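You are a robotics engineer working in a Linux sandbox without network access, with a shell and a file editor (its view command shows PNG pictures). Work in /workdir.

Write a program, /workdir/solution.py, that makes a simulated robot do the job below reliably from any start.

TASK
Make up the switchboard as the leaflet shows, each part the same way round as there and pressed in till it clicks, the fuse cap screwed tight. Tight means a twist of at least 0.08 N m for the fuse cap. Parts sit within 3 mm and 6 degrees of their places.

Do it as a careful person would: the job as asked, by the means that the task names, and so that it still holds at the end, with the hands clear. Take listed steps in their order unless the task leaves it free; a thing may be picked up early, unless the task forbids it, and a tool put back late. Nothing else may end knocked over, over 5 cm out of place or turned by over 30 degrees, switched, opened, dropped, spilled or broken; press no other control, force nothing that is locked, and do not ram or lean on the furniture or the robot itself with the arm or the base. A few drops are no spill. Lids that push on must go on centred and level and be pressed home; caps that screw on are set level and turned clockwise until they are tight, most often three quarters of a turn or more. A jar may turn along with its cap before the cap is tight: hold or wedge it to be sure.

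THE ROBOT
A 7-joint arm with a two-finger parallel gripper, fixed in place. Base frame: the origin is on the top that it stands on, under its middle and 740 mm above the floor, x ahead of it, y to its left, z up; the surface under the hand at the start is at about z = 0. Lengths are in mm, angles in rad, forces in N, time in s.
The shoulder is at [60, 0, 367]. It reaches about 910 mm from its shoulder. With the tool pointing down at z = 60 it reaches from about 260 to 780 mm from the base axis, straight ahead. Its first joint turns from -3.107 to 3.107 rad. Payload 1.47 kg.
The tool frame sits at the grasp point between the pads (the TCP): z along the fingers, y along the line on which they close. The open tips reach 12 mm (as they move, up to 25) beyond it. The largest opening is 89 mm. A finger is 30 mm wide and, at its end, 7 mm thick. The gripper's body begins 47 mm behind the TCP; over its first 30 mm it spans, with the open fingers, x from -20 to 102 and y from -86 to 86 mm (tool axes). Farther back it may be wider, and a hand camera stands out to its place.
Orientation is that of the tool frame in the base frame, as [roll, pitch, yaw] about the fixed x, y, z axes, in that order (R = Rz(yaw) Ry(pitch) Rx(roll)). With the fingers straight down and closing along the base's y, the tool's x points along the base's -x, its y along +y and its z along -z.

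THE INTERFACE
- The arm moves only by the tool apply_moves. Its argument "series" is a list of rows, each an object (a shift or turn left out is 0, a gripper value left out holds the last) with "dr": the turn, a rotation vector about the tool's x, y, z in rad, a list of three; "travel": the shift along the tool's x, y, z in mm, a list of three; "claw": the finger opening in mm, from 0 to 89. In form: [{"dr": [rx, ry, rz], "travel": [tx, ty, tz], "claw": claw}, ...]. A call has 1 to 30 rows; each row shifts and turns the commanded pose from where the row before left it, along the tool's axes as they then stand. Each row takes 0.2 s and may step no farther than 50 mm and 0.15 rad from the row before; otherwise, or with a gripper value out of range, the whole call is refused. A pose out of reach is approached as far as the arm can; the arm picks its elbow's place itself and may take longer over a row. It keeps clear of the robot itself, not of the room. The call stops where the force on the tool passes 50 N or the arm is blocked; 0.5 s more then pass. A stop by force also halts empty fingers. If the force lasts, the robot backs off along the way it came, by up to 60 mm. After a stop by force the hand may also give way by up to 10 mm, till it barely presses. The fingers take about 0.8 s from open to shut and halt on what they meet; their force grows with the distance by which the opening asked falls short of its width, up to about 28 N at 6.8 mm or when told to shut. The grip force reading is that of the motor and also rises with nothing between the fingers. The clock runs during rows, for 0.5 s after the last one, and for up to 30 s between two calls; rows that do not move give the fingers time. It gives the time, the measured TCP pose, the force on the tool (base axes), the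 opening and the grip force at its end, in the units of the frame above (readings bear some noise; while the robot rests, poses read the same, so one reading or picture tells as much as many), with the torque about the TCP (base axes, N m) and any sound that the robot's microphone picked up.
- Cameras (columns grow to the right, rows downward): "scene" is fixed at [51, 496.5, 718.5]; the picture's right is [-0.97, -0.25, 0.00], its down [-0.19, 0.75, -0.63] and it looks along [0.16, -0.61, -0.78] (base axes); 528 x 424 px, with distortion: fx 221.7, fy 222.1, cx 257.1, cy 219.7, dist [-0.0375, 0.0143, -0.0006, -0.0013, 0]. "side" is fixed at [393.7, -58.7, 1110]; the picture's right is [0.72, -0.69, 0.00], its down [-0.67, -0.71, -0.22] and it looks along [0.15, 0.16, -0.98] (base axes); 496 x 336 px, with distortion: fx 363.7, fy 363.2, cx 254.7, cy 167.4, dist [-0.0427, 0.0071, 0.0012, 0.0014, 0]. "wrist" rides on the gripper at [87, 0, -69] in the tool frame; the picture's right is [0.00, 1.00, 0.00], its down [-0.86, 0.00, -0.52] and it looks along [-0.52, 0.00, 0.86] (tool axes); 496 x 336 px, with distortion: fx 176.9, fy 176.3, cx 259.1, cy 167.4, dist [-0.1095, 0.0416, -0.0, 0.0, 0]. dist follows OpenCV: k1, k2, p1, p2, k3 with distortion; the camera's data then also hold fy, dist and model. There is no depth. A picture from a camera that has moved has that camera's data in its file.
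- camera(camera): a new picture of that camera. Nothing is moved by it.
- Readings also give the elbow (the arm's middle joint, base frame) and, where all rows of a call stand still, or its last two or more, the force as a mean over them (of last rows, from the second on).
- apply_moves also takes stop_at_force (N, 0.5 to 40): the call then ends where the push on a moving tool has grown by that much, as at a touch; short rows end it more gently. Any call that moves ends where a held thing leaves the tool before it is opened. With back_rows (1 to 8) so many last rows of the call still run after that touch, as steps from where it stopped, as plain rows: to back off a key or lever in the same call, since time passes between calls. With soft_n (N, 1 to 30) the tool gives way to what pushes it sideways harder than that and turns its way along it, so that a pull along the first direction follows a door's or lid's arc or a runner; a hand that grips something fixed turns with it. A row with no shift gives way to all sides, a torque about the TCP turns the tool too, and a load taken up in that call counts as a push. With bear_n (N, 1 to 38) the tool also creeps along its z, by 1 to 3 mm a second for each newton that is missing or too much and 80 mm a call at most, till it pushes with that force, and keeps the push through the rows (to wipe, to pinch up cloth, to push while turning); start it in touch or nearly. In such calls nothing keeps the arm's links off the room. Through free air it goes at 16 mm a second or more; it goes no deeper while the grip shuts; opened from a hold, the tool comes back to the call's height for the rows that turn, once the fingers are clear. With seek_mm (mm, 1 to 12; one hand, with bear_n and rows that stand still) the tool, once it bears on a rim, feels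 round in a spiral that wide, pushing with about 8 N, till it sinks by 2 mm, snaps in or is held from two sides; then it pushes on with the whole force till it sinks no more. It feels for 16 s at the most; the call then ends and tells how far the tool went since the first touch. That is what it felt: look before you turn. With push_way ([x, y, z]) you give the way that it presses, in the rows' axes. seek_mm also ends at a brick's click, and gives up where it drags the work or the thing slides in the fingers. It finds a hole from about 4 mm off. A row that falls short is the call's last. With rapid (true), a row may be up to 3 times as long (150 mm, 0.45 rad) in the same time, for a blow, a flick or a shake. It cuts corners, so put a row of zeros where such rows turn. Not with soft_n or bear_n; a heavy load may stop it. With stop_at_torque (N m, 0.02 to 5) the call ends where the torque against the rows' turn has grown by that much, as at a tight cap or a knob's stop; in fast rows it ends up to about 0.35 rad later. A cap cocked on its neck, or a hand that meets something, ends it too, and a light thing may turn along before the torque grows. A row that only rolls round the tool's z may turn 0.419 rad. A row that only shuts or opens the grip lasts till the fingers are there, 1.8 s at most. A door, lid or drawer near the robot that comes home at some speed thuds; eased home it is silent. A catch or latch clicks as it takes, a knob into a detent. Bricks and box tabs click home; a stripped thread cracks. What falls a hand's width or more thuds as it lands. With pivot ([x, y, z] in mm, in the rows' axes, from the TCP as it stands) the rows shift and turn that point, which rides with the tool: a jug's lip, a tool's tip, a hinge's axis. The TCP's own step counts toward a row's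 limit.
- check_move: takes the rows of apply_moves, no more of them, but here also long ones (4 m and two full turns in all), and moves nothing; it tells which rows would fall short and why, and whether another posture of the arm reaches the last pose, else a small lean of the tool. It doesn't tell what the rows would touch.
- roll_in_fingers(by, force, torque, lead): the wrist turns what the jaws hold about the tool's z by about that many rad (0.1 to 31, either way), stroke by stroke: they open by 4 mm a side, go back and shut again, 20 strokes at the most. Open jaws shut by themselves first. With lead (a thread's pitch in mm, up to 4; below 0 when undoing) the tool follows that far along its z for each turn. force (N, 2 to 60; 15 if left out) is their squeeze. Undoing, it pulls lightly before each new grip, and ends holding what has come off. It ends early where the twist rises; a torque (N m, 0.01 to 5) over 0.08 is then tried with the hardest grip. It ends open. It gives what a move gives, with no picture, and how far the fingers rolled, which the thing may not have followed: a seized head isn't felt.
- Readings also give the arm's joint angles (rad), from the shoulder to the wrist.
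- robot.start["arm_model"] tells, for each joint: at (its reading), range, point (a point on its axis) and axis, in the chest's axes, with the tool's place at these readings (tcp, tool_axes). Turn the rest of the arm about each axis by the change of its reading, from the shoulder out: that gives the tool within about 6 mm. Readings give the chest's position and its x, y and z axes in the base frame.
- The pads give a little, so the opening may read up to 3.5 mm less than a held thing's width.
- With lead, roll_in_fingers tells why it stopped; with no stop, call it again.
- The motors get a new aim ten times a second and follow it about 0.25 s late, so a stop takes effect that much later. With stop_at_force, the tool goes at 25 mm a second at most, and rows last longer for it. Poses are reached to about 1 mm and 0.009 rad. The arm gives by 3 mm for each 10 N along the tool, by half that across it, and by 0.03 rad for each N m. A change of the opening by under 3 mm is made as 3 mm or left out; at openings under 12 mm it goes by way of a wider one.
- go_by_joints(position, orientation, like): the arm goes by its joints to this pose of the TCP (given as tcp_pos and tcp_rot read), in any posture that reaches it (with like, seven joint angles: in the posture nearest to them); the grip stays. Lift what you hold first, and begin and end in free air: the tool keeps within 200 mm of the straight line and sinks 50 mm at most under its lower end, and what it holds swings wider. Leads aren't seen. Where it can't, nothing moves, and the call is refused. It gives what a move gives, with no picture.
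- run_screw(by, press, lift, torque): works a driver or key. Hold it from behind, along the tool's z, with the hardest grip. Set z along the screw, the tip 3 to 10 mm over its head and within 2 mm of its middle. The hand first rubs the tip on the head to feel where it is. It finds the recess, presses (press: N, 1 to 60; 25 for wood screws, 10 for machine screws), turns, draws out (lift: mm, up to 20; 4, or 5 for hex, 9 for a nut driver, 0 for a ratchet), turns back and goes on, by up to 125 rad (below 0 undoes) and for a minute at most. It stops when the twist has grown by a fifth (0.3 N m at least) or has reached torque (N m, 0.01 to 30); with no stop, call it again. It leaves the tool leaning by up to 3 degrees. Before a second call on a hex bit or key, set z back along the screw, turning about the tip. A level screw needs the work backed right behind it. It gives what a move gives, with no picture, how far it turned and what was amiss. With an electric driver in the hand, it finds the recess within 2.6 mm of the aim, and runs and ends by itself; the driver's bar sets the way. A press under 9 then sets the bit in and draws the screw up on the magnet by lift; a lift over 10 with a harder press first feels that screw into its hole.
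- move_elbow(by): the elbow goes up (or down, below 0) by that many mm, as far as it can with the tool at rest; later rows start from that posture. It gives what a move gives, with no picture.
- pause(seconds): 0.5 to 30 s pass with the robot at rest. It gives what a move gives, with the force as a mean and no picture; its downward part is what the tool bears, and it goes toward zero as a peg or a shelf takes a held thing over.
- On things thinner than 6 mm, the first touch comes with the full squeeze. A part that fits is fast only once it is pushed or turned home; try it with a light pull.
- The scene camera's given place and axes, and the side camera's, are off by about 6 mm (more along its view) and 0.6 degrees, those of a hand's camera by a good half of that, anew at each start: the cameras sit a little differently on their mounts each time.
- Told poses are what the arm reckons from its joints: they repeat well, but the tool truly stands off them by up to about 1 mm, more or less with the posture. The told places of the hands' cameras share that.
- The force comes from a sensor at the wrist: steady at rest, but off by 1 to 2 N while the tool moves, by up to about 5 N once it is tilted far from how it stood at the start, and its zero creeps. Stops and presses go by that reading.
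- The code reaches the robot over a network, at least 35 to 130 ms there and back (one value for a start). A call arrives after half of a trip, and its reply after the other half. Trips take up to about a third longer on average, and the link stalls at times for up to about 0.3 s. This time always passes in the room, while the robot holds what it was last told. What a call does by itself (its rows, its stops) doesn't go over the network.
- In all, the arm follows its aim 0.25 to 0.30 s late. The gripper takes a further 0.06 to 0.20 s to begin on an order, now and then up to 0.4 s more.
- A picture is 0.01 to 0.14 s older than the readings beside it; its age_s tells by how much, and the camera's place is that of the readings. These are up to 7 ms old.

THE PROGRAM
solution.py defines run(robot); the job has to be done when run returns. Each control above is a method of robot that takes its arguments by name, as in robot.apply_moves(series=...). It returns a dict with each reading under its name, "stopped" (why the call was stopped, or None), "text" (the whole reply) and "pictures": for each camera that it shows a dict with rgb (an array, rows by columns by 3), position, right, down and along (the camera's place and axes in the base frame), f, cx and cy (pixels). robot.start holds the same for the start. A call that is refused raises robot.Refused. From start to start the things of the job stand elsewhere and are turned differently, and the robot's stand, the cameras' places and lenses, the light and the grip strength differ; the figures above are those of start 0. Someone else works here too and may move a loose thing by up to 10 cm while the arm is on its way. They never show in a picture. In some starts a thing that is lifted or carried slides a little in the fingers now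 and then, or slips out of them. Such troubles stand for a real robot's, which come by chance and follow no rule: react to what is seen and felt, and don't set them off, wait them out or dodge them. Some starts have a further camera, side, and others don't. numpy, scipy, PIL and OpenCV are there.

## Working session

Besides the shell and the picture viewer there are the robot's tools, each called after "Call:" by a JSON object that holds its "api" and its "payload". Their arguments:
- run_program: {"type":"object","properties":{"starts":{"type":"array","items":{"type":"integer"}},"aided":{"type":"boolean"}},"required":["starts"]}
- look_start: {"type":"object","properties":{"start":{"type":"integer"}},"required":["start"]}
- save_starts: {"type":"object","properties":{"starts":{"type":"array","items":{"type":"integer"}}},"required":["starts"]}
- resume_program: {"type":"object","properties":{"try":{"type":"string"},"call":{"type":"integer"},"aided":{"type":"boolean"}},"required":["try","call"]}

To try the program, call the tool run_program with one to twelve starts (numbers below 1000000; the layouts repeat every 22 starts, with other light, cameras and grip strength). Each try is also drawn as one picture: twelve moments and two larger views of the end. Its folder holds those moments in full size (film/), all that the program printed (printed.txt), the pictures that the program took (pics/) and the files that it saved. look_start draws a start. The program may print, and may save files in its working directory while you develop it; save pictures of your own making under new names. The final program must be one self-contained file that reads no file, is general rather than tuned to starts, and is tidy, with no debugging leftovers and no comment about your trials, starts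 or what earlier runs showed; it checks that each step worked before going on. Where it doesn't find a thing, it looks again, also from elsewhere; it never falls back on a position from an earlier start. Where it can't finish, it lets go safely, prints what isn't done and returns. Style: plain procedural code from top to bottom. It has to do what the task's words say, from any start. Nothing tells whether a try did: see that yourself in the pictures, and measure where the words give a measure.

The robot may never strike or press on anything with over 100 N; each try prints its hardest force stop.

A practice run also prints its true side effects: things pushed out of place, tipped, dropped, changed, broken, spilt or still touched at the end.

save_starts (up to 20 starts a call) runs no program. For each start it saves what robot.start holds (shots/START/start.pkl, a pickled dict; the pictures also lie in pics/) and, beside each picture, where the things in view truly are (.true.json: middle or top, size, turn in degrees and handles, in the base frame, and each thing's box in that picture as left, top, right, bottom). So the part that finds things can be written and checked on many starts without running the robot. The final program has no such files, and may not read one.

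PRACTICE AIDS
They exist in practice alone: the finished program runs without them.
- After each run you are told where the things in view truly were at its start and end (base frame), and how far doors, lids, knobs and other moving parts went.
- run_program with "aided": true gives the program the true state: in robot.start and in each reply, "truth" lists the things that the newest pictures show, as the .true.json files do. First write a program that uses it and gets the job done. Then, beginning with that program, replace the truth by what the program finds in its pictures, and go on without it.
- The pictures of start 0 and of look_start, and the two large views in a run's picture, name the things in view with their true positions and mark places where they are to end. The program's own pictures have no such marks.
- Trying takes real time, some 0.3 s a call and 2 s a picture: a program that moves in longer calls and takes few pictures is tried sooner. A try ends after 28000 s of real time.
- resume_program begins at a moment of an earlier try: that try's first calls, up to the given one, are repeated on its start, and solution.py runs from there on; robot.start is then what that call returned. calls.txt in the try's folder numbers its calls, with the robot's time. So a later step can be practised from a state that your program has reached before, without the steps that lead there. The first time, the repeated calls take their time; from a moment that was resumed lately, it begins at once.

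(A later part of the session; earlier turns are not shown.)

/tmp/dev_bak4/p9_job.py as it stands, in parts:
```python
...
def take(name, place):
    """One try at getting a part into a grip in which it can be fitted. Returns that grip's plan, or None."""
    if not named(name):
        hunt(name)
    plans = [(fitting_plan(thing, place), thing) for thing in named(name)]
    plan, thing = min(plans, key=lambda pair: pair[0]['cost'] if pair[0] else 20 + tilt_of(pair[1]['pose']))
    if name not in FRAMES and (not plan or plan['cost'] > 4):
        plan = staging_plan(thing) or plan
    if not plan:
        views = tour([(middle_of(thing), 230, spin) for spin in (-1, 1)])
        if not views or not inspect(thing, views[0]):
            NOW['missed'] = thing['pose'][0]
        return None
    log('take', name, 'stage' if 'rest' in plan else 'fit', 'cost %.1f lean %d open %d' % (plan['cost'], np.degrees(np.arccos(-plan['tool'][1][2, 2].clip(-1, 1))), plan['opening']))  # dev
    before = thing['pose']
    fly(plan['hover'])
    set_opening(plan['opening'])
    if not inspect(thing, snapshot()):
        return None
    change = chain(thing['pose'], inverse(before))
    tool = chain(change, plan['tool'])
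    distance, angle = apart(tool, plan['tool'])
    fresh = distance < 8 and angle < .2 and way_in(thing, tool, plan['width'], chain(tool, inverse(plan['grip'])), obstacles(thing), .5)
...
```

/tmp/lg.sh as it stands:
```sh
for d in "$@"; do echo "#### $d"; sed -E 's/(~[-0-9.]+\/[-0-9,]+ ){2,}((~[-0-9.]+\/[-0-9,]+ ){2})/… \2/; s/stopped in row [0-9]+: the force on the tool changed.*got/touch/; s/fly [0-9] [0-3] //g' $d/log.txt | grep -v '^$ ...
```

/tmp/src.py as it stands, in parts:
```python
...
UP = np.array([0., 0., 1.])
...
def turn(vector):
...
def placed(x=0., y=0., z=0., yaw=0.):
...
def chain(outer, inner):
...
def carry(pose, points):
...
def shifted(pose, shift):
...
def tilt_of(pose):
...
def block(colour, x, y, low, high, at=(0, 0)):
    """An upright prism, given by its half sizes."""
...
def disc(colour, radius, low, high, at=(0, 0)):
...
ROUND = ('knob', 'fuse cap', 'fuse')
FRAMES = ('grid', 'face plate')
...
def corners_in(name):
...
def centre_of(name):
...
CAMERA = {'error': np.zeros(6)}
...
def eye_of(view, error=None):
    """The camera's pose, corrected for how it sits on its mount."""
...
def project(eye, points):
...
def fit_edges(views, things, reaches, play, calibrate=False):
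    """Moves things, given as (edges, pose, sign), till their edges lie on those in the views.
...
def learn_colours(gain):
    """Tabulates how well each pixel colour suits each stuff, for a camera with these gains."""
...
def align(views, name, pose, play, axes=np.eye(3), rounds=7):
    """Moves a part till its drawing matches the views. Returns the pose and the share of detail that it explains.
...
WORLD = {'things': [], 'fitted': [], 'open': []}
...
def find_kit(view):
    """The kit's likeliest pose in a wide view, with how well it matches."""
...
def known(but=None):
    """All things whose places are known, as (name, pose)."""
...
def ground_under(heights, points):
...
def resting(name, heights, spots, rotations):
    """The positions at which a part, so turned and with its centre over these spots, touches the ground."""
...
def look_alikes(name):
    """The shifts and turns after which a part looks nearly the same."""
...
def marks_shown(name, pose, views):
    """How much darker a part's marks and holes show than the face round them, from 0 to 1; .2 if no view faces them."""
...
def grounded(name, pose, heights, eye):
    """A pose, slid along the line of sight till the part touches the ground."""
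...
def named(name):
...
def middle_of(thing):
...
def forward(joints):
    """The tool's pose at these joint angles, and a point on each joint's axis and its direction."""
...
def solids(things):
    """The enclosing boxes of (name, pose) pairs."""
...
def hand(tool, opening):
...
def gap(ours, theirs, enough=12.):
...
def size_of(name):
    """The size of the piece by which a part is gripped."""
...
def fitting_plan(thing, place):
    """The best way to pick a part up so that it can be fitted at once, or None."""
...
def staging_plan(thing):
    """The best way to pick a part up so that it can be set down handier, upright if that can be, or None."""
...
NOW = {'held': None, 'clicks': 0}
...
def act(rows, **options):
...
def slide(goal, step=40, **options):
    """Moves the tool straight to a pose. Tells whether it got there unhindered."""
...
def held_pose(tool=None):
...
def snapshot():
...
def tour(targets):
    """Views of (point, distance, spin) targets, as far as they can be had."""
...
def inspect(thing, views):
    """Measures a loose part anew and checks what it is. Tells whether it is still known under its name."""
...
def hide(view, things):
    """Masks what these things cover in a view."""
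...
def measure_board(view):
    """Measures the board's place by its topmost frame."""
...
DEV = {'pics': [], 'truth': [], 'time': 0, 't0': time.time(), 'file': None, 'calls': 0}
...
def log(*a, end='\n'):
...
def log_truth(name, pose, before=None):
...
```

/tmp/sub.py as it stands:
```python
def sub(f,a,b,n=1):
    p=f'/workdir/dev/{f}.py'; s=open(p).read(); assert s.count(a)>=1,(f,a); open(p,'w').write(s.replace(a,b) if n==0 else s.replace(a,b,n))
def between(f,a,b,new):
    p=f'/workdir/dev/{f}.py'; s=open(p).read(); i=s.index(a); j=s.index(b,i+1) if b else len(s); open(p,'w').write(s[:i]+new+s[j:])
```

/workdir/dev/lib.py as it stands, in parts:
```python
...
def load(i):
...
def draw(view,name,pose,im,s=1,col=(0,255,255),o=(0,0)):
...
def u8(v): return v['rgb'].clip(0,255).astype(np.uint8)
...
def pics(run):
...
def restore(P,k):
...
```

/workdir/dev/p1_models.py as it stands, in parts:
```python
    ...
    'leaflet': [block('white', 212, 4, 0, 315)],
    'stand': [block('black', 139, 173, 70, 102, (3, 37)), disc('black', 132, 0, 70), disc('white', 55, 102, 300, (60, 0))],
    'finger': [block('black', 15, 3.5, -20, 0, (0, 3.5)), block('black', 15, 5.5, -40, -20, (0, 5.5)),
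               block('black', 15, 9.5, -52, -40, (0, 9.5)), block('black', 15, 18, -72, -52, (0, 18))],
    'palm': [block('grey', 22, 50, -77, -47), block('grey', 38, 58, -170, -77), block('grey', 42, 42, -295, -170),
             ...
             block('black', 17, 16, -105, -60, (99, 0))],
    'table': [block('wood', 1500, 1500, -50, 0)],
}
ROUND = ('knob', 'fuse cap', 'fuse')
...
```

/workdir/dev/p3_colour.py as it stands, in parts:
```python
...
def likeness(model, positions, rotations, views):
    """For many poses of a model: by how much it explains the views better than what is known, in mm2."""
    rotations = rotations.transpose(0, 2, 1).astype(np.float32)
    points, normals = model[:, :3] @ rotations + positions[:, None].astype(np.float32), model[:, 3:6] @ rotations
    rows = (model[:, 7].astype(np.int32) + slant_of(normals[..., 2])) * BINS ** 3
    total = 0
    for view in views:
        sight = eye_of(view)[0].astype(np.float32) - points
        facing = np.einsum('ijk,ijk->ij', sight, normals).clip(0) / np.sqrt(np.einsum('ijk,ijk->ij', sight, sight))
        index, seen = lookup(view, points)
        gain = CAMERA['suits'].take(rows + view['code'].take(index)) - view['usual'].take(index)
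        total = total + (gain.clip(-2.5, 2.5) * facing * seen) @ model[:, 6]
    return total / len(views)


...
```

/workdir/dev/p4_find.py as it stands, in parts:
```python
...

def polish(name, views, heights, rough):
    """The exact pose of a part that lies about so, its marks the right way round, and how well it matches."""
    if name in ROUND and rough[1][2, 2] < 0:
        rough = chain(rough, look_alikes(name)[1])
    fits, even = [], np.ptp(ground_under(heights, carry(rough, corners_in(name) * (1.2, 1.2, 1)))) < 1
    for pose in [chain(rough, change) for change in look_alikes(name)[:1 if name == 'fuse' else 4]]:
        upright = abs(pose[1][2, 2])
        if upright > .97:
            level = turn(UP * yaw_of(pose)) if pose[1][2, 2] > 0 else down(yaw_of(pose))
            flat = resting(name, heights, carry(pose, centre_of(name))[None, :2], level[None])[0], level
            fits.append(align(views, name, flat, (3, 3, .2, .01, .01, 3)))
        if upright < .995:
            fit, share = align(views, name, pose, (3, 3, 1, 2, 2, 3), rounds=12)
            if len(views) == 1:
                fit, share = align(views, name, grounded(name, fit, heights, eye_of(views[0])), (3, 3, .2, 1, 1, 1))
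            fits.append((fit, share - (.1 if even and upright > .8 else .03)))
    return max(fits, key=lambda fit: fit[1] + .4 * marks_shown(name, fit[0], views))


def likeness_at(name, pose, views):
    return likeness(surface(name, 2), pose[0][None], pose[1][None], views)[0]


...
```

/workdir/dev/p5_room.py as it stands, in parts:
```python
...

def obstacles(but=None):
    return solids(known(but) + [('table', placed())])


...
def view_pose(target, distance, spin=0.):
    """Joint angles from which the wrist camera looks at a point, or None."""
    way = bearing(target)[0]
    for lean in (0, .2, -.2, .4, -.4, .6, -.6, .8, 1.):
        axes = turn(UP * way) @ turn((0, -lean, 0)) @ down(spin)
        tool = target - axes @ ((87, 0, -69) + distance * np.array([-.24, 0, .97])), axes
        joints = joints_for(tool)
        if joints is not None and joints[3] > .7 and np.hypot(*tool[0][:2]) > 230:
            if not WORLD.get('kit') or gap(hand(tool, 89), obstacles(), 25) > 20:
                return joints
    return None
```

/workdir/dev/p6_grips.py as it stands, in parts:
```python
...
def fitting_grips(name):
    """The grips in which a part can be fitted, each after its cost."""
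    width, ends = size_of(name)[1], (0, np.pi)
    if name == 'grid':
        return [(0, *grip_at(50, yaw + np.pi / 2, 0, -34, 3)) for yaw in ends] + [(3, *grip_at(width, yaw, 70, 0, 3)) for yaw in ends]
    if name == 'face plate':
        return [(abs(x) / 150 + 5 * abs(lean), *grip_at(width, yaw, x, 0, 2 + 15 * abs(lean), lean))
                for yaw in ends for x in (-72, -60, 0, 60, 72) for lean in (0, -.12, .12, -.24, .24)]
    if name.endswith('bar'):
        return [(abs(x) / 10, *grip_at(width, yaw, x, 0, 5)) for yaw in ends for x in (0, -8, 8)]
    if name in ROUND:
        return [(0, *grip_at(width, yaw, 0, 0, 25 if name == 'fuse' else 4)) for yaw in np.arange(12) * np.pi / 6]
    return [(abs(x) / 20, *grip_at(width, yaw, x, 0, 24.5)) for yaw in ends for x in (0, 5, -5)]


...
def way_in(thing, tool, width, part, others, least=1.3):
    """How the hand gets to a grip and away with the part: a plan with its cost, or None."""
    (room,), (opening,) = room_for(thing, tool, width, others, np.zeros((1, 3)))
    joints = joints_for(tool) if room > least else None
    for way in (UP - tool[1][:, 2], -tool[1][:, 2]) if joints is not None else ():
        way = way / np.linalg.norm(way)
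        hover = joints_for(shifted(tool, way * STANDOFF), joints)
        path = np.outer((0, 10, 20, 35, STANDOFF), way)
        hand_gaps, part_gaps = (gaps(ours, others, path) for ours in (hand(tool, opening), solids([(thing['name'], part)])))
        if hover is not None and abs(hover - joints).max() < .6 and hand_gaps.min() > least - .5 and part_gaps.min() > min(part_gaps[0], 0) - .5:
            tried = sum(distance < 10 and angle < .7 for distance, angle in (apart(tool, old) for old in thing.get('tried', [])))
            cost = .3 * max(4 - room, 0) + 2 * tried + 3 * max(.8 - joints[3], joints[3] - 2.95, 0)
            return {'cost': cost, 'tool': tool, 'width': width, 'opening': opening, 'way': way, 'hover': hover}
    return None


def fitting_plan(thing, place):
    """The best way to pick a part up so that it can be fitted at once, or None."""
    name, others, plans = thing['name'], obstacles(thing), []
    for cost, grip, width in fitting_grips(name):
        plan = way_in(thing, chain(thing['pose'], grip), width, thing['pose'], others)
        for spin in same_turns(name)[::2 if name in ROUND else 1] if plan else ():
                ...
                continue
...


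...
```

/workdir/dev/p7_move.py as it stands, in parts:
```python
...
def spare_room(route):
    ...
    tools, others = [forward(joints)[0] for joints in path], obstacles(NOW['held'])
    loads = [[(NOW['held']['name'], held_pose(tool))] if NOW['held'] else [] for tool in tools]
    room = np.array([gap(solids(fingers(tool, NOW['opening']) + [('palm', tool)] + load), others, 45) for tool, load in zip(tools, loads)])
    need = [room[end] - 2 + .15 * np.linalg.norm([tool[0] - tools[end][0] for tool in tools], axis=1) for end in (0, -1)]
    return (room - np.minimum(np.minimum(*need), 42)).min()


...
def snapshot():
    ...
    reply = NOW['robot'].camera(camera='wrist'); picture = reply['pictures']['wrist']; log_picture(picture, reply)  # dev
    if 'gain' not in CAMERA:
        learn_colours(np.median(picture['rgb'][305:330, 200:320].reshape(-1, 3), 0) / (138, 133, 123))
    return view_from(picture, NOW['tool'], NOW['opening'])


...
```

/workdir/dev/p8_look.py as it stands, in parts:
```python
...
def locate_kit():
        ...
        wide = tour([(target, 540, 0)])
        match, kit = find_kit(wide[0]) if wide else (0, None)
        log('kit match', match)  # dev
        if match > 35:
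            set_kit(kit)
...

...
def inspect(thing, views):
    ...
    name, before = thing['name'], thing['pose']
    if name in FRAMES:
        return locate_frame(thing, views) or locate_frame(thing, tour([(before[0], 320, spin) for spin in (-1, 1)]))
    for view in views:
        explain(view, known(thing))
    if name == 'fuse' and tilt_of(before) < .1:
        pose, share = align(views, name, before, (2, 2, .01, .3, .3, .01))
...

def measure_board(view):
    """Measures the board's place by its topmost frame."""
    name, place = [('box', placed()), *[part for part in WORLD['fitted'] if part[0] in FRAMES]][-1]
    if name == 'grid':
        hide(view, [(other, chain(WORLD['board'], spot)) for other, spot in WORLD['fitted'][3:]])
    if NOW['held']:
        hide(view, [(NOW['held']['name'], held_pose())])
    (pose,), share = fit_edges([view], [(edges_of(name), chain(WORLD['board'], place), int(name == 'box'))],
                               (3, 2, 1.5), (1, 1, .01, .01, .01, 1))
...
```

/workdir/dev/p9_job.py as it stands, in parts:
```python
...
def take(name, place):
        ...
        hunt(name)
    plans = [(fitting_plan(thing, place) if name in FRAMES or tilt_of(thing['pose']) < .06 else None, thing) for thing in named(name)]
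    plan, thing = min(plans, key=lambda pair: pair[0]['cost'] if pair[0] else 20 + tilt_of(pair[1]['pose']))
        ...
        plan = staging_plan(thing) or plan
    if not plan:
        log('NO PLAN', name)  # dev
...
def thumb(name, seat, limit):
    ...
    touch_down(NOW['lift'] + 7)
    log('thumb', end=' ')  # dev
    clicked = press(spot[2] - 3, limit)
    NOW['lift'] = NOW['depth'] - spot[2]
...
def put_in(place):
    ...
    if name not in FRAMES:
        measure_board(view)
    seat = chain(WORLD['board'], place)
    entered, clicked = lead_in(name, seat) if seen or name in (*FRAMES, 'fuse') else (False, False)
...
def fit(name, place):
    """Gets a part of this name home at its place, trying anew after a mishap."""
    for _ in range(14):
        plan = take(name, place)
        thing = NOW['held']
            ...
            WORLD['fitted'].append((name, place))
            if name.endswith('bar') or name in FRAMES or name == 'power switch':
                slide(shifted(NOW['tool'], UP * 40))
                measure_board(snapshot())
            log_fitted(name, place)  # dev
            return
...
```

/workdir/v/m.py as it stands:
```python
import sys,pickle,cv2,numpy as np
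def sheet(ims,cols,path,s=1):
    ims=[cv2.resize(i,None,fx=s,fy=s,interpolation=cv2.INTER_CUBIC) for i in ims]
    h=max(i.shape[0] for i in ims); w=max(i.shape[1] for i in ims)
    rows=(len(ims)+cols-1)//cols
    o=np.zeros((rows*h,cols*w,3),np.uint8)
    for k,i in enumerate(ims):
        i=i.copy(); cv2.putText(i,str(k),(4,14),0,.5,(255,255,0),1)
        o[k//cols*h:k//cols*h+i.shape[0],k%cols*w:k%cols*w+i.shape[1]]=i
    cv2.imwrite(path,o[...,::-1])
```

View /workdir/v/a.png

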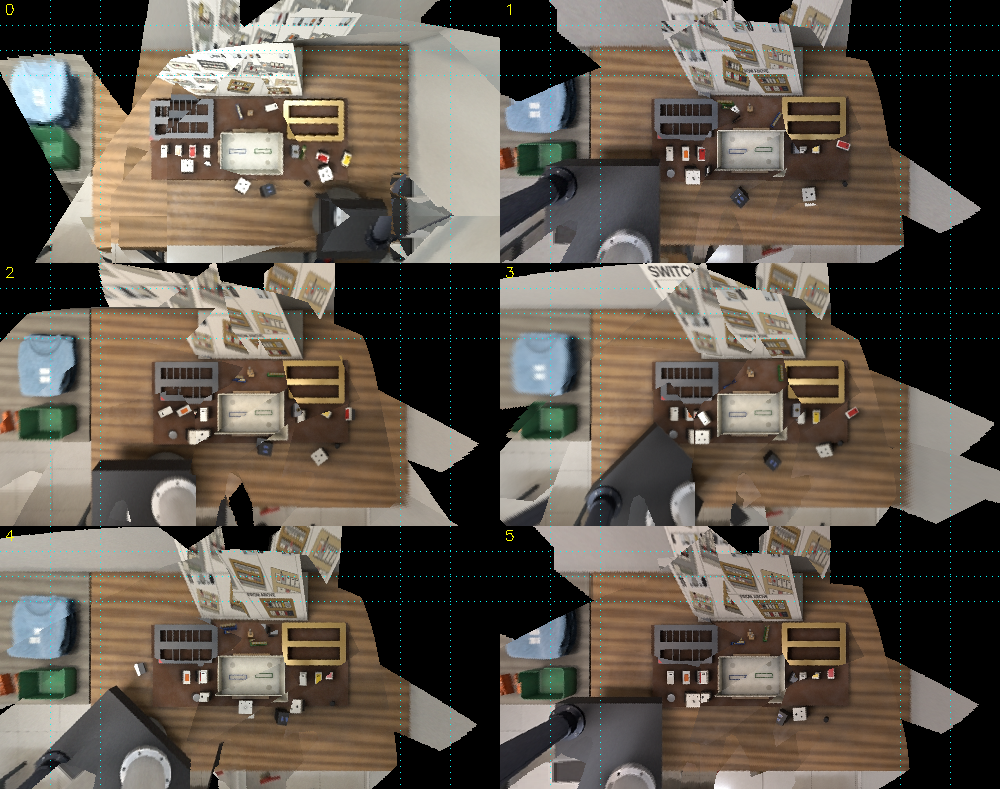

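```bash
cd /workdir; export OMP_NUM_THREADS=1 OPENBLAS_NUM_THREADS=1; python3 - <<'E'
import pickle,numpy as np
for i in (0,1,3,9,12,21,22,30):
    s=pickle.load(open(f'shots/{i}/start.pkl','rb')); print(i,{k:np.round(v['position']).tolist() for k,v in s['pictures'].items()},np.round(s['tcp_pos']))
E
cat > /tmp/a.py <<'E'
exec(open('/workdir/dev/lib.py').read())
ims=[]
for r,k in ((22,5),(22,6),(34,4),(34,2)):
    P=pics('019_start%d'%r); v=restore(P,k); im=u8(v); draw(v,'stand',placed(),im)
    for p in ((0,150,102),(0,150,400),(51,496,718)):
        u=project(eye_of(v),np.array(p,float)); cv2.circle(im,tuple(np.int32(u.clip(-999,999))),4,(255,0,0),-1)
    ims.append(im)
sheet(ims,2,'v/a.png')
E
python3 /tmp/a.py
```

```text
0 {'scene': [51.0, 496.0, 718.0], 'wrist': [374.0, 43.0, 395.0], 'side': [394.0, -59.0, 1110.0]} [461.  42. 326.]
1 {'scene': [52.0, -496.0, 560.0], 'wrist': [372.0, -57.0, 384.0], 'side': [479.0, -523.0, 1062.0]} [460. -57. 315.]
3 {'scene': [219.0, -647.0, 558.0], 'wrist': [287.0, -230.0, 332.0], 'side': [-61.0, -340.0, 1097.0]} [ 374. -230.  263.]
9 {'scene': [222.0, -497.0, 719.0], 'wrist': [280.0, 135.0, 387.0], 'side': [263.0, -561.0, 1375.0]} [367. 135. 318.]
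12 {'scene': [399.0, -496.0, 558.0], 'wrist': [373.0, -55.0, 406.0], 'side': [329.0, -49.0, 1087.0]} [460. -55. 337.]
21 {'scene': [52.0, 497.0, 558.0], 'wrist': [371.0, 68.0, 333.0], 'side': [399.0, 8.0, 1114.0]} [458.  68. 264.]
22 {'scene': [54.0, 499.0, 559.0], 'wrist': [372.0, 59.0, 334.0], 'side': [248.0, -162.0, 1427.0]} [459.  59. 265.]
30 {'scene': [222.0, 499.0, 718.0], 'wrist': [360.0, 181.0, 400.0], 'side': [729.0, -33.0, 1078.0]} [448. 181. 331.]
```

View /workdir/v/a.png

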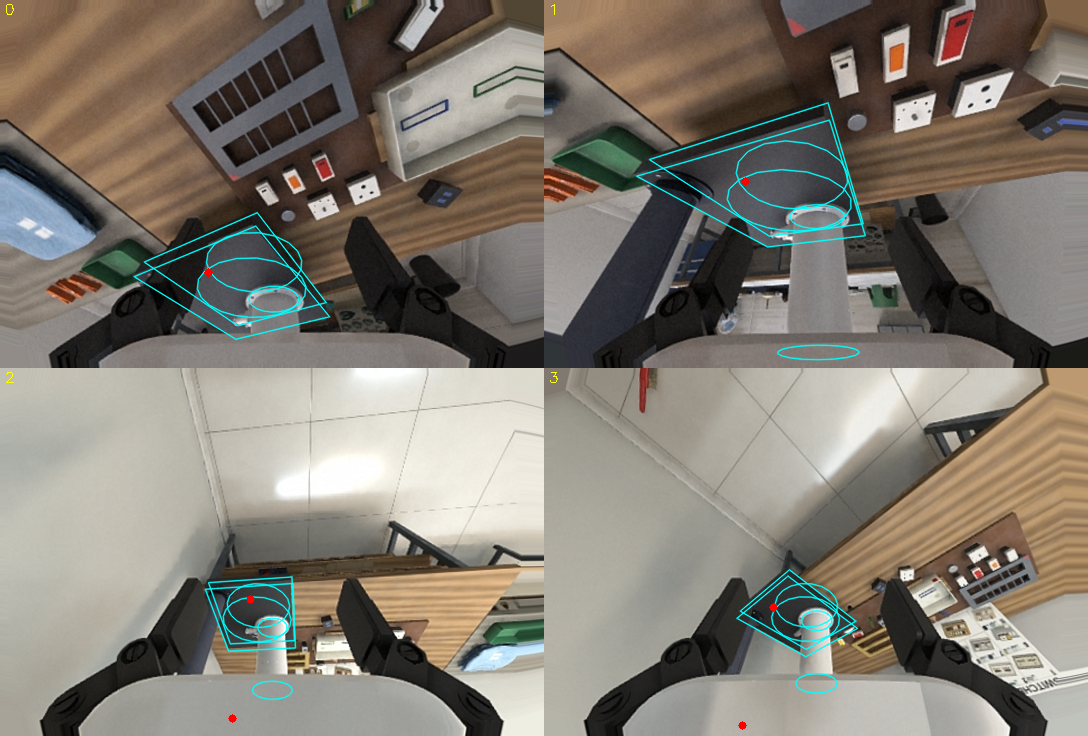

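```bash
cd /workdir; rm -rf /tmp/dev_bak5; mkdir /tmp/dev_bak5; cp dev/p*.py /tmp/dev_bak5; cat > /tmp/e.py <<'E'
exec(open('/tmp/sub.py').read())
# room
sub('p1_models',"""    'stand': [block('black', 139, 173, 70, 102, (3, 37)), disc('black', 132, 0, 70), disc('white', 55, 102, 300, (60, 0))],
""","""    'stand': [block('black', 139, 173, 70, 102, (3, 37)), disc('black', 132, 0, 70),
              disc('white', 55, 102, 300, (60, 0)), disc('black', 40, 102, 900, (-85, 160))],
""")
sub('p1_models',"""    'table': [block('wood', 1500, 1500, -50, 0)],
""","""    'link': [block('white', 48, 48, -48, 48)],
    'table': [block('wood', 1500, 1500, -50, 0)],
    'walls': [block('white', 900, 50, 0, 1500, (0, 455)), block('white', 50, 900, 0, 1500, (675, 0))],
    'box margin': [*[block('cream', 122, 4.5, 12, 57, (0, y)) for y in (-79.5, 79.5)],
                   *[block('cream', 4.5, 75, 12, 57, (x, 0)) for x in (-117.5, 117.5)]],
""")
sub('p5_room',"""def obstacles(but=None):
    return solids(known(but) + [('table', placed())])
""","""def forearm(joints):
    points = forward(joints)[1]
    return solids([('link', (spot, WORLD['kit'][1])) for spot in np.linspace(points[3], points[4], 4)[2:]])


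def obstacles(but=None):
    return solids(known(but) + [(name, WORLD['kit']) for name in ('table', 'walls', 'box margin')])
""")
sub('p5_room',"""gap(hand(tool, 89), obstacles(), 25) > 20:""","""gap(np.vstack([hand(tool, 89), forearm(joints)]), obstacles(), 25) > 20:""")
sub('p6_grips',"""        if hover is not None and abs(hover - joints).max() < .6 and hand_gaps.min() > least - .5 and part_gaps.min() > min(part_gaps[0], 0) - .5:
""","""        if hover is None or abs(hover - joints).max() > .6 or gap(np.vstack([forearm(joints), forearm(hover)]), others) < 8:
            continue
        if hand_gaps.min() > least - .5 and part_gaps.min() > min(part_gaps[0], 0) - .5:
""")
between('p7_move',"    loads = [[(NOW['held']","    need = [","""    room = []
    for joints, tool in zip(path, tools):
        load = [solids([(NOW['held']['name'], held_pose(tool))])] if NOW['held'] else []
        room.append(gap(np.vstack([hand(tool, NOW['opening']), forearm(joints), *load]), others, 45))
""")
# light
sub('p7_move',"""    if 'gain' not in CAMERA:
        learn_colours(np.median(picture['rgb'][305:330, 200:320].reshape(-1, 3), 0) / (138, 133, 123))
""","""    CAMERA['cast'] = np.median(picture['rgb'][305:330, 200:320].reshape(-1, 3), 0) / (138, 133, 123)
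""")
sub('p8_look',"""        match, kit = find_kit(wide[0]) if wide else (0, None)
""","""        match = 0
        for level in (1.1, .85, 1.4):
            if wide and match < 45:
                learn_colours(level * CAMERA['cast'] / CAMERA['cast'].mean())
                match, kit = find_kit(wide[0])
""")
sub('p8_look',"if match > 35:","if match >= 45:")
# lying parts
between('p4_find',"def polish(","def likeness_at","""def levelled(name, rotation):
    \"\"\"The nearest turn in which a part lies on one of its flats, and how far off that is.\"\"\"
    sides = [np.r_[-rotation[2, :2], 0] + 1e-9] if name in ROUND else [*np.eye(3)[:2], *-np.eye(3)[:2]]
    taper = .09 if size_of(name)[1] == 45 else 0
    normals = np.array([-UP, UP, *[side / np.linalg.norm(side) - taper * UP for side in sides]]) @ rotation.T
    lowest = normals[normals[:, 2].argmin()]
    angle, axis = np.arctan2(np.hypot(*lowest[:2]), -lowest[2]), np.cross(UP, lowest)
    return turn(axis * angle / (np.linalg.norm(axis) + 1e-9)) @ rotation, angle


def polish(name, views, heights, rough):
    \"\"\"The exact pose of a part that lies about so, its marks the right way round, and how well it matches.\"\"\"
    if name in ROUND and rough[1][2, 2] < 0:
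        rough = chain(rough, look_alikes(name)[1])
    fits, even = [], np.ptp(ground_under(heights, carry(rough, corners_in(name) * (1.2, 1.2, 1)))) < 1
    for pose in [chain(rough, change) for change in look_alikes(name)[:1 if name == 'fuse' else 4]]:
        level, off = levelled(name, pose[1])
        if off < .3:
            flat = resting(name, heights, carry(pose, centre_of(name))[None, :2], level[None])[0], level
            fits.append(align(views, name, flat, (3, 3, .2, .01, .01, 3), rounds=9))
        if off > .1:
            fit, share = align(views, name, pose, (3, 3, 1, 2, 2, 3), rounds=12)
            if len(views) == 1:
                fit, share = align(views, name, grounded(name, fit, heights, eye_of(views[0])), (3, 3, .2, 1, 1, 1))
            fits.append((fit, share - (.1 if even else .03)))
    return max(fits, key=lambda fit: fit[1] + .4 * marks_shown(name, fit[0], views))


""")
# plans
sub('p6_grips',"""    name, others, plans = thing['name'], obstacles(thing), []
    for cost, grip, width in fitting_grips(name):
""","""    name, others, plans = thing['name'], obstacles(thing), []
    for cost, grip, width in fitting_grips(name) if name in FRAMES or tilt_of(thing['pose']) < .06 else ():
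""")
sub('p6_grips',"for x in (-72, -60, 0, 60, 72) for lean","for x in (-67, 0, 67) for lean")
between('p9_job',"    plans = [(fitting_plan(thing, place) if","    if not plan:","""    plans = [(fitting_plan(thing, place), thing) for thing in named(name)]
    plan, thing = min(plans, key=lambda pair: pair[0]['cost'] if pair[0] else 20 + tilt_of(pair[1]['pose']))
    views = []
    if name not in FRAMES and (not plan or plan['cost'] > 4):
        views = tour([(middle_of(thing), 200, spin) for spin in (-1.3, 1.3)])
        if views and not inspect(thing, views):
            return None
        plan = fitting_plan(thing, place)
        if not plan or plan['cost'] > 4:
            plan = staging_plan(thing) or plan
""")
# board
sub('p8_look',"def measure_board(view):","def measure_board(views):")
sub('p8_look',"""    if name == 'grid':
        hide(view, [(other, chain(WORLD['board'], spot)) for other, spot in WORLD['fitted'][3:]])
    if NOW['held']:
        hide(view, [(NOW['held']['name'], held_pose())])
    (pose,), share = fit_edges([view], ""","""    for view in views:
        if name == 'grid':
            hide(view, [(other, chain(WORLD['board'], spot)) for other, spot in WORLD['fitted'][3:]])
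        if NOW['held']:
            hide(view, [(NOW['held']['name'], held_pose())])
    (pose,), share = fit_edges(views, """)
sub('p9_job',"        measure_board(view)\n","        measure_board([view])\n")
sub('p9_job',"""            if name.endswith('bar') or name in FRAMES or name == 'power switch':
                slide(shifted(NOW['tool'], UP * 40))
                measure_board(snapshot())
""","")
sub('p9_job',"""    for _ in range(14):
""","""    if name in FRAMES:
        measure_board(tour([(WORLD['board'][0] + UP * 60, 220, spin) for spin in (-1.5, 1.5)]))
        log_truth(name, chain(WORLD['board'], place))  # dev
    for _ in range(20):
""")
sub('p9_job',"""    log('thumb', end=' ')  # dev
""","""    log('thumb %.1f' % (NOW['tool'][0][2] - spot[2]), end=' ')  # dev
    if name == 'face plate' and NOW['tool'][0][2] - spot[2] > 4:
        act([{}] * 2, bear_n=6, seek_mm=6)
        log('drag', (NOW['tool'][0] - spot).round(1), NOW['stopped'], end=' ')  # dev
""")
E
python3 /tmp/e.py; grep -n "ENTRIES =" dev/p9_job.py; cat dev/i1.py; grep -n '== 15' runs/019_start27/log.txt; awk '$0 ~ /71[0-9]\.[0-9]/' runs/019_start27/calls.txt | cut -c1-100; head -3 runs/019_start27/calls.txt | cut -c1-200
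```

```text
104:ENTRIES = {'neutral bar': 1.5, 'earth bar': 1.5, 'grid': 5, 'face plate': 12, 'fuse': 23, 'knob': 8, 'fuse cap': 12}
exec(open('/workdir/dev/lib.py').read())
import re
DEV['file']=open('/dev/null','w')
for run in sys.argv[1:]:
    P=pics(run); L=open(f'runs/{run}/log.txt').read(); n_ok=0; t0=time.time()
    for k,name in re.findall(r'#(\d+) inspect ([a-z ]+) \{',L):
        k=int(k); v=restore(P,k)
        if not named(name): continue
        t=near(name); b=t['pose']; ok=inspect(t,[v])
        if not ok: print(run,k,name,'NOT OK',t['name'],{a:round(float(q[0]),2) for a,q in t['options'].items()}); continue
        c=carry(t['pose'],UP*corners_in(name)[:,2].max()/2); T=[x for x in P[k]['truth'] if np.linalg.norm(x['centre']-c)<20]; tl=np.degrees(tilt_of(t['pose']))
        s='%s %d %s q%.2f tilt %.0f marks %.2f'%(run,k,name,t['options'][name][0],tl,marks_shown(name,t['pose'],[v]))
        if T:
            x=T[0]; e=np.linalg.norm((x['centre']-c)[:2]); per=360/len(same_turns(name)); dy=(np.degrees(yaw_of(t['pose']))-x['yaw']+per/2)%per-per/2
            if e>2.8 or abs(tl-x['tilt'])>3 or (abs(dy)>2 and name not in ROUND) or NAMES.get(x['name'],x['name'])!=name: print(s,'TRUE',x['name'],'e %.1f tilt %d dyaw %.0f'%(e,x['tilt'],dy))
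            else: n_ok+=1
        elif name in ('fuse cap','knob') and (tl>1 or name=='fuse cap'): print(s)
    print(run,'ok',n_ok,'%.0f s'%(time.time()-t0))
157:== 15 face plate t=715.2 real 1233
551 710.3 s apply_moves
552 711.1 s apply_moves
553 712.3 s apply_moves
554 713.5 s apply_moves
555 714.3 s apply_moves
556 714.4 s camera
557 715.2 s apply_moves
558 715.3 s camera
559 717.9 s go_by_joints
560 719.5 s apply_moves
1 3.6 s go_by_joints
2 4.4 s apply_moves
3 4.5 s camera
```

```bash
cd /workdir; export OMP_NUM_THREADS=1 OPENBLAS_NUM_THREADS=1; (python3 dev/i1.py 019_start33 019_start31 > /tmp/a.txt 2>&1 & python3 dev/i1.py 019_start35 019_start40 019_start28 > /tmp/b.txt 2>&1; wait); cat /tmp/a.txt /tmp/b.txt | cut -c5-150
echo runs/019_start27/step15.pkl | sed 's#^#/workdir/#' > dev/resume.txt
cat > dev/extra.py <<'E'

_lead_in = lead_in
def lead_in(name, seat):
    if name == 'face plate' and not DEV.get('once'):
        DEV['once'] = True
        seat = chain(seat, placed(*OFFSET[:2], 0, np.radians(OFFSET[2])))
    return _lead_in(name, seat)
STEPS = STEPS[:16]
OFFSET = (3.5, 0, 0)
E
python3 dev/build.py extra
```

```text
start33 25 lamp q1.76 tilt 85 marks 0.20 TRUE power switch e 1.1 tilt 85 dyaw 1
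start33 114 fuse cap q1.77 tilt 90 marks 0.20
start33 115 fuse cap q1.71 tilt 90 marks 0.20
start33 117 fuse cap q1.75 tilt 90 marks 0.20
start33 118 fuse cap q1.64 tilt 90 marks 0.20
start33 120 fuse cap q1.72 tilt 90 marks 0.20
start33 122 fuse cap q1.82 tilt 90 marks 0.20
start33 123 fuse cap q1.61 tilt 90 marks 0.20
start33 125 fuse cap q1.49 tilt 180 marks 0.36
start33 127 fuse cap q1.47 tilt 180 marks 0.42
start33 128 fuse cap q1.80 tilt 180 marks 0.87
start33 130 fuse cap q1.78 tilt 90 marks 0.20
start33 132 fuse cap q1.83 tilt 90 marks 0.20
start33 133 fuse cap q1.76 tilt 90 marks 0.20
start33 135 fuse cap q1.70 tilt 0 marks 0.20
start33 136 fuse cap q1.73 tilt 0 marks 0.20
start33 ok 38 27 s
start31 17 earth bar NOT OK None {'fuse cap': 1.27}
start31 82 power switch q1.15 tilt 18 marks 0.49 TRUE power switch e 0.2 tilt 22 dyaw 2
start31 85 power switch NOT OK None {}
start31 102 knob NOT OK None {}
start31 106 knob NOT OK None {}
start31 110 knob NOT OK None {}
start31 115 knob NOT OK None {}
start31 121 fuse cap q1.74 tilt 0 marks 0.20
start31 ok 28 26 s
start35 66 power switch NOT OK None {}
start35 95 fuse cap q1.57 tilt 0 marks 0.20
start35 97 fuse cap q1.76 tilt 0 marks 0.20
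start35 98 fuse cap q1.77 tilt 0 marks 0.20
start35 ok 26 18 s
start40 12 neutral bar NOT OK None {}
start40 64 socket q1.82 tilt 0 marks 0.73 TRUE socket module e 3.0 tilt 0 dyaw 0
start40 116 fuse cap q1.78 tilt 0 marks 0.20
start40 ok 35 32 s
start28 87 fuse cap q1.58 tilt 0 marks 0.20
start28 89 fuse cap q1.65 tilt 0 marks 0.20
start28 90 fuse cap q1.76 tilt 0 marks 0.20
start28 ok 21 20 s
1743 lines
```

Call:
{"api": "resume_program", "payload": {"try": "019_start27", "call": 558, "aided": true}}

```text
start 27: the program ran to its end; ended at 776 s after 40 calls; force stops 0; side effects: none; picture: runs/020_start27/film.png
truly, at the start (base frame, mm): neutral bar middle [689.0, -63.0, 21.0], turned -63.0 degrees; earth bar middle [639.0, -82.0, 21.0], turned -45.0 degrees; grey grid middle [407.0, 146.0, 26.0], turned -45.0 degrees; indicator lamp middle [310.0, 71.0, 29.0], turned -45.0 degrees; fuse holder middle [525.0, 23.0, 30.0], turned 130.0 degrees; light switch middle [385.0, -4.0, 30.0], turned -45.0 degrees; light switch middle [228.0, 184.0, 25.0], turned -138.0 degrees; light switch middle [635.0, -272.0, 30.0], turned -6.0 degrees; bell push middle [693.0, -313.0, 30.0], turned -45.0 degrees; fan regulator middle [363.0, -186.0, 26.0], turned -144.0 degrees; socket module middle [326.0, -56.0, 28.0], turned -45.0 degrees; socket module middle [604.0, -354.0, 28.0], turned -126.0 degrees; charger module middle [441.0, -280.0, 16.0], turned 113.0 degrees; power switch middle [347.0, 33.0, 30.0], turned -45.0 degrees; power switch middle [769.0, -376.0, 30.0], turned -154.0 degrees; gold face plate middle [768.0, -215.0, 28.0], turned -45.0 degrees
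truly, at the end (base frame, mm): cartridge fuse middle [604.0, -19.0, 28.0], turned -45.0 degrees; neutral bar middle [463.0, -90.0, 25.0], turned -45.0 degrees; earth bar middle [534.0, -160.0, 25.0], turned -45.0 degrees; grey grid middle [498.0, -125.0, 59.0], turned -45.0 degrees; indicator lamp middle [464.0, -43.0, 61.0], turned -45.0 degrees; fuse holder middle [481.0, -60.0, 61.0], turned 135.0 degrees; light switch middle [514.0, -92.0, 61.0], turned -45.0 degrees; light switch middle [531.0, -109.0, 61.0], turned -45.0 degrees; light switch middle [498.0, -76.0, 62.0], turned -45.0 degrees; bell push middle [548.0, -126.0, 61.0], turned -45.0 degrees; fan regulator middle [572.0, -151.0, 63.0], turned -45.0 degrees; socket module middle [424.0, -99.0, 59.0], turned -45.0 degrees; socket module middle [474.0, -149.0, 59.0], turned -45.0 degrees; charger module middle [524.0, -199.0, 59.0], turned 135.0 degrees; power switch middle [450.0, -124.0, 62.0], turned -45.0 degrees; power switch middle [500.0, -174.0, 61.0], turned -45.0 degrees
fitted 16
```

```bash
cd /workdir; W=600 bash /tmp/lg.sh runs/020_start27; sed -i 's/^OFFSET = .*/OFFSET = (-1, 3.5, 0.5)/' dev/extra.py; python3 dev/build.py extra
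```

```text
#### runs/020_start27
== 15 face plate t=715.3 real 896
#0 #1 board 0.99 [0.9 0.4] 0.05      true grey grid e[-0.2  0.3] yaw 0 tilt 0 foot 52
take face plate fit cost 2.3 lean 0 open 38
#2 face plate play 0 share 0.92
grasp True [-0.7  0.2  0.1] 21.6 of 21.5
#3 grip 0.74 0.74  [-0.   0.5 -0.4] [0. 0. 0.] floor 7.0 probe 10.3 True seek 8.0 [-3. -1.] thumb 1.1 … ~3.7/-6,2,20 ~2.7/-7,2,22 click
thumb lift -0.3
#4      true grey grid e[0.5 1. ] yaw 0 tilt 0 foot 52
END t=776 real 996
1743 lines
```

Call:
{"api": "resume_program", "payload": {"try": "019_start27", "call": 558, "aided": false}}

```text
start 27: the program ran to its end; ended at 769 s after 38 calls; force stops 0; side effects: none; picture: runs/021_start27/film.png
truly, at the start (base frame, mm): neutral bar middle [689.0, -63.0, 21.0], turned -63.0 degrees; earth bar middle [639.0, -82.0, 21.0], turned -45.0 degrees; grey grid middle [407.0, 146.0, 26.0], turned -45.0 degrees; indicator lamp middle [310.0, 71.0, 29.0], turned -45.0 degrees; fuse holder middle [525.0, 23.0, 30.0], turned 130.0 degrees; light switch middle [385.0, -4.0, 30.0], turned -45.0 degrees; light switch middle [228.0, 184.0, 25.0], turned -138.0 degrees; light switch middle [635.0, -272.0, 30.0], turned -6.0 degrees; bell push middle [693.0, -313.0, 30.0], turned -45.0 degrees; fan regulator middle [363.0, -186.0, 26.0], turned -144.0 degrees; socket module middle [326.0, -56.0, 28.0], turned -45.0 degrees; socket module middle [604.0, -354.0, 28.0], turned -126.0 degrees; charger module middle [441.0, -280.0, 16.0], turned 113.0 degrees; power switch middle [347.0, 33.0, 30.0], turned -45.0 degrees; power switch middle [769.0, -376.0, 30.0], turned -154.0 degrees; gold face plate middle [768.0, -215.0, 28.0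], turned -45.0 degrees
truly, at the end (base frame, mm): cartridge fuse middle [604.0, -19.0, 28.0], turned -45.0 degrees; grey grid middle [499.0, -125.0, 59.0], turned -45.0 degrees; indicator lamp middle [465.0, -42.0, 61.0], turned -45.0 degrees; fuse holder middle [481.0, -59.0, 62.0], turned 135.0 degrees; light switch middle [515.0, -92.0, 61.0], turned -45.0 degrees; light switch middle [532.0, -109.0, 61.0], turned -45.0 degrees; light switch middle [498.0, -75.0, 62.0], turned -45.0 degrees; bell push middle [548.0, -125.0, 61.0], turned -45.0 degrees; fan regulator middle [573.0, -150.0, 63.0], turned -45.0 degrees; socket module middle [425.0, -99.0, 59.0], turned -45.0 degrees; socket module middle [475.0, -149.0, 59.0], turned -45.0 degrees; charger module middle [525.0, -198.0, 59.0], turned 135.0 degrees; power switch middle [450.0, -123.0, 62.0], turned -45.0 degrees; power switch middle [500.0, -173.0, 61.0], turned -45.0 degrees; gold face plate middle [499.0, -125.0, 69.0], turned -45.0 degrees; fuse cap middle [698.0, -503.0, 9.0], turned -158.0 degrees
fitted 16
```

```bash
cd /workdir; W=600 bash /tmp/lg.sh runs/021_start27
```

```text
#### runs/021_start27
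== 15 face plate t=715.3 real 1
#0 #1 board 0.98 [1.  0.4] 0.02     
take face plate fit cost 2.3 lean 0 open 38
#2 face plate play 0 share 0.73
grasp True [-0.5 -0.7  0. ] 21.6 of 21.5
#3 grip 0.70 0.70  [-0.   0.8 -0.3] [ 0.  0. -0.] floor 10.0 probe 10.2 False thumb 10.0 drag [-1.7 -2.4  1.2] stopped in row 2: it sank and bears again, or is held from two sides; the commanded pose is now the measured one … ~3.8/-6,2,20 ~2.5/-7,2,22 click
thumb lift -0.5
END t=769 real 91
```

```bash
cd /workdir; python3 dev/build.py; cat > /tmp/odd.sh <<'E'
for d in "$@"; do echo "## $d $(grep -c '^take' $d/log.txt) takes $(tail -1 $d/log.txt) $(grep '^camera' $d/log.txt | sed 's/.*\] \[/[/')"; W=300 bash /tmp/lg.sh $d | awk '/^== /{s=$2} {print s": "$0}' | grep -E 'LOST|SLID|hunt|gone|closer|NO PLAN|refused|stop:|heard|grasp False|moved ([4-9]|[1-9][0-9]+)\.|out of reach|\{\}|drag|probe.*probe|thumb lift ([2-9]|1[0-9.])|play [27]|kit match -?[0-4]?[0-9]\.' | grep -v 'torque asked' | cut -c1-${C:-200}; awk '/^grasp True/{d=$(NF-2)-$NF; if(d>3||d<-3)print "   width",$0}' $d/log.txt; done
E
```

```text
1734 lines
```

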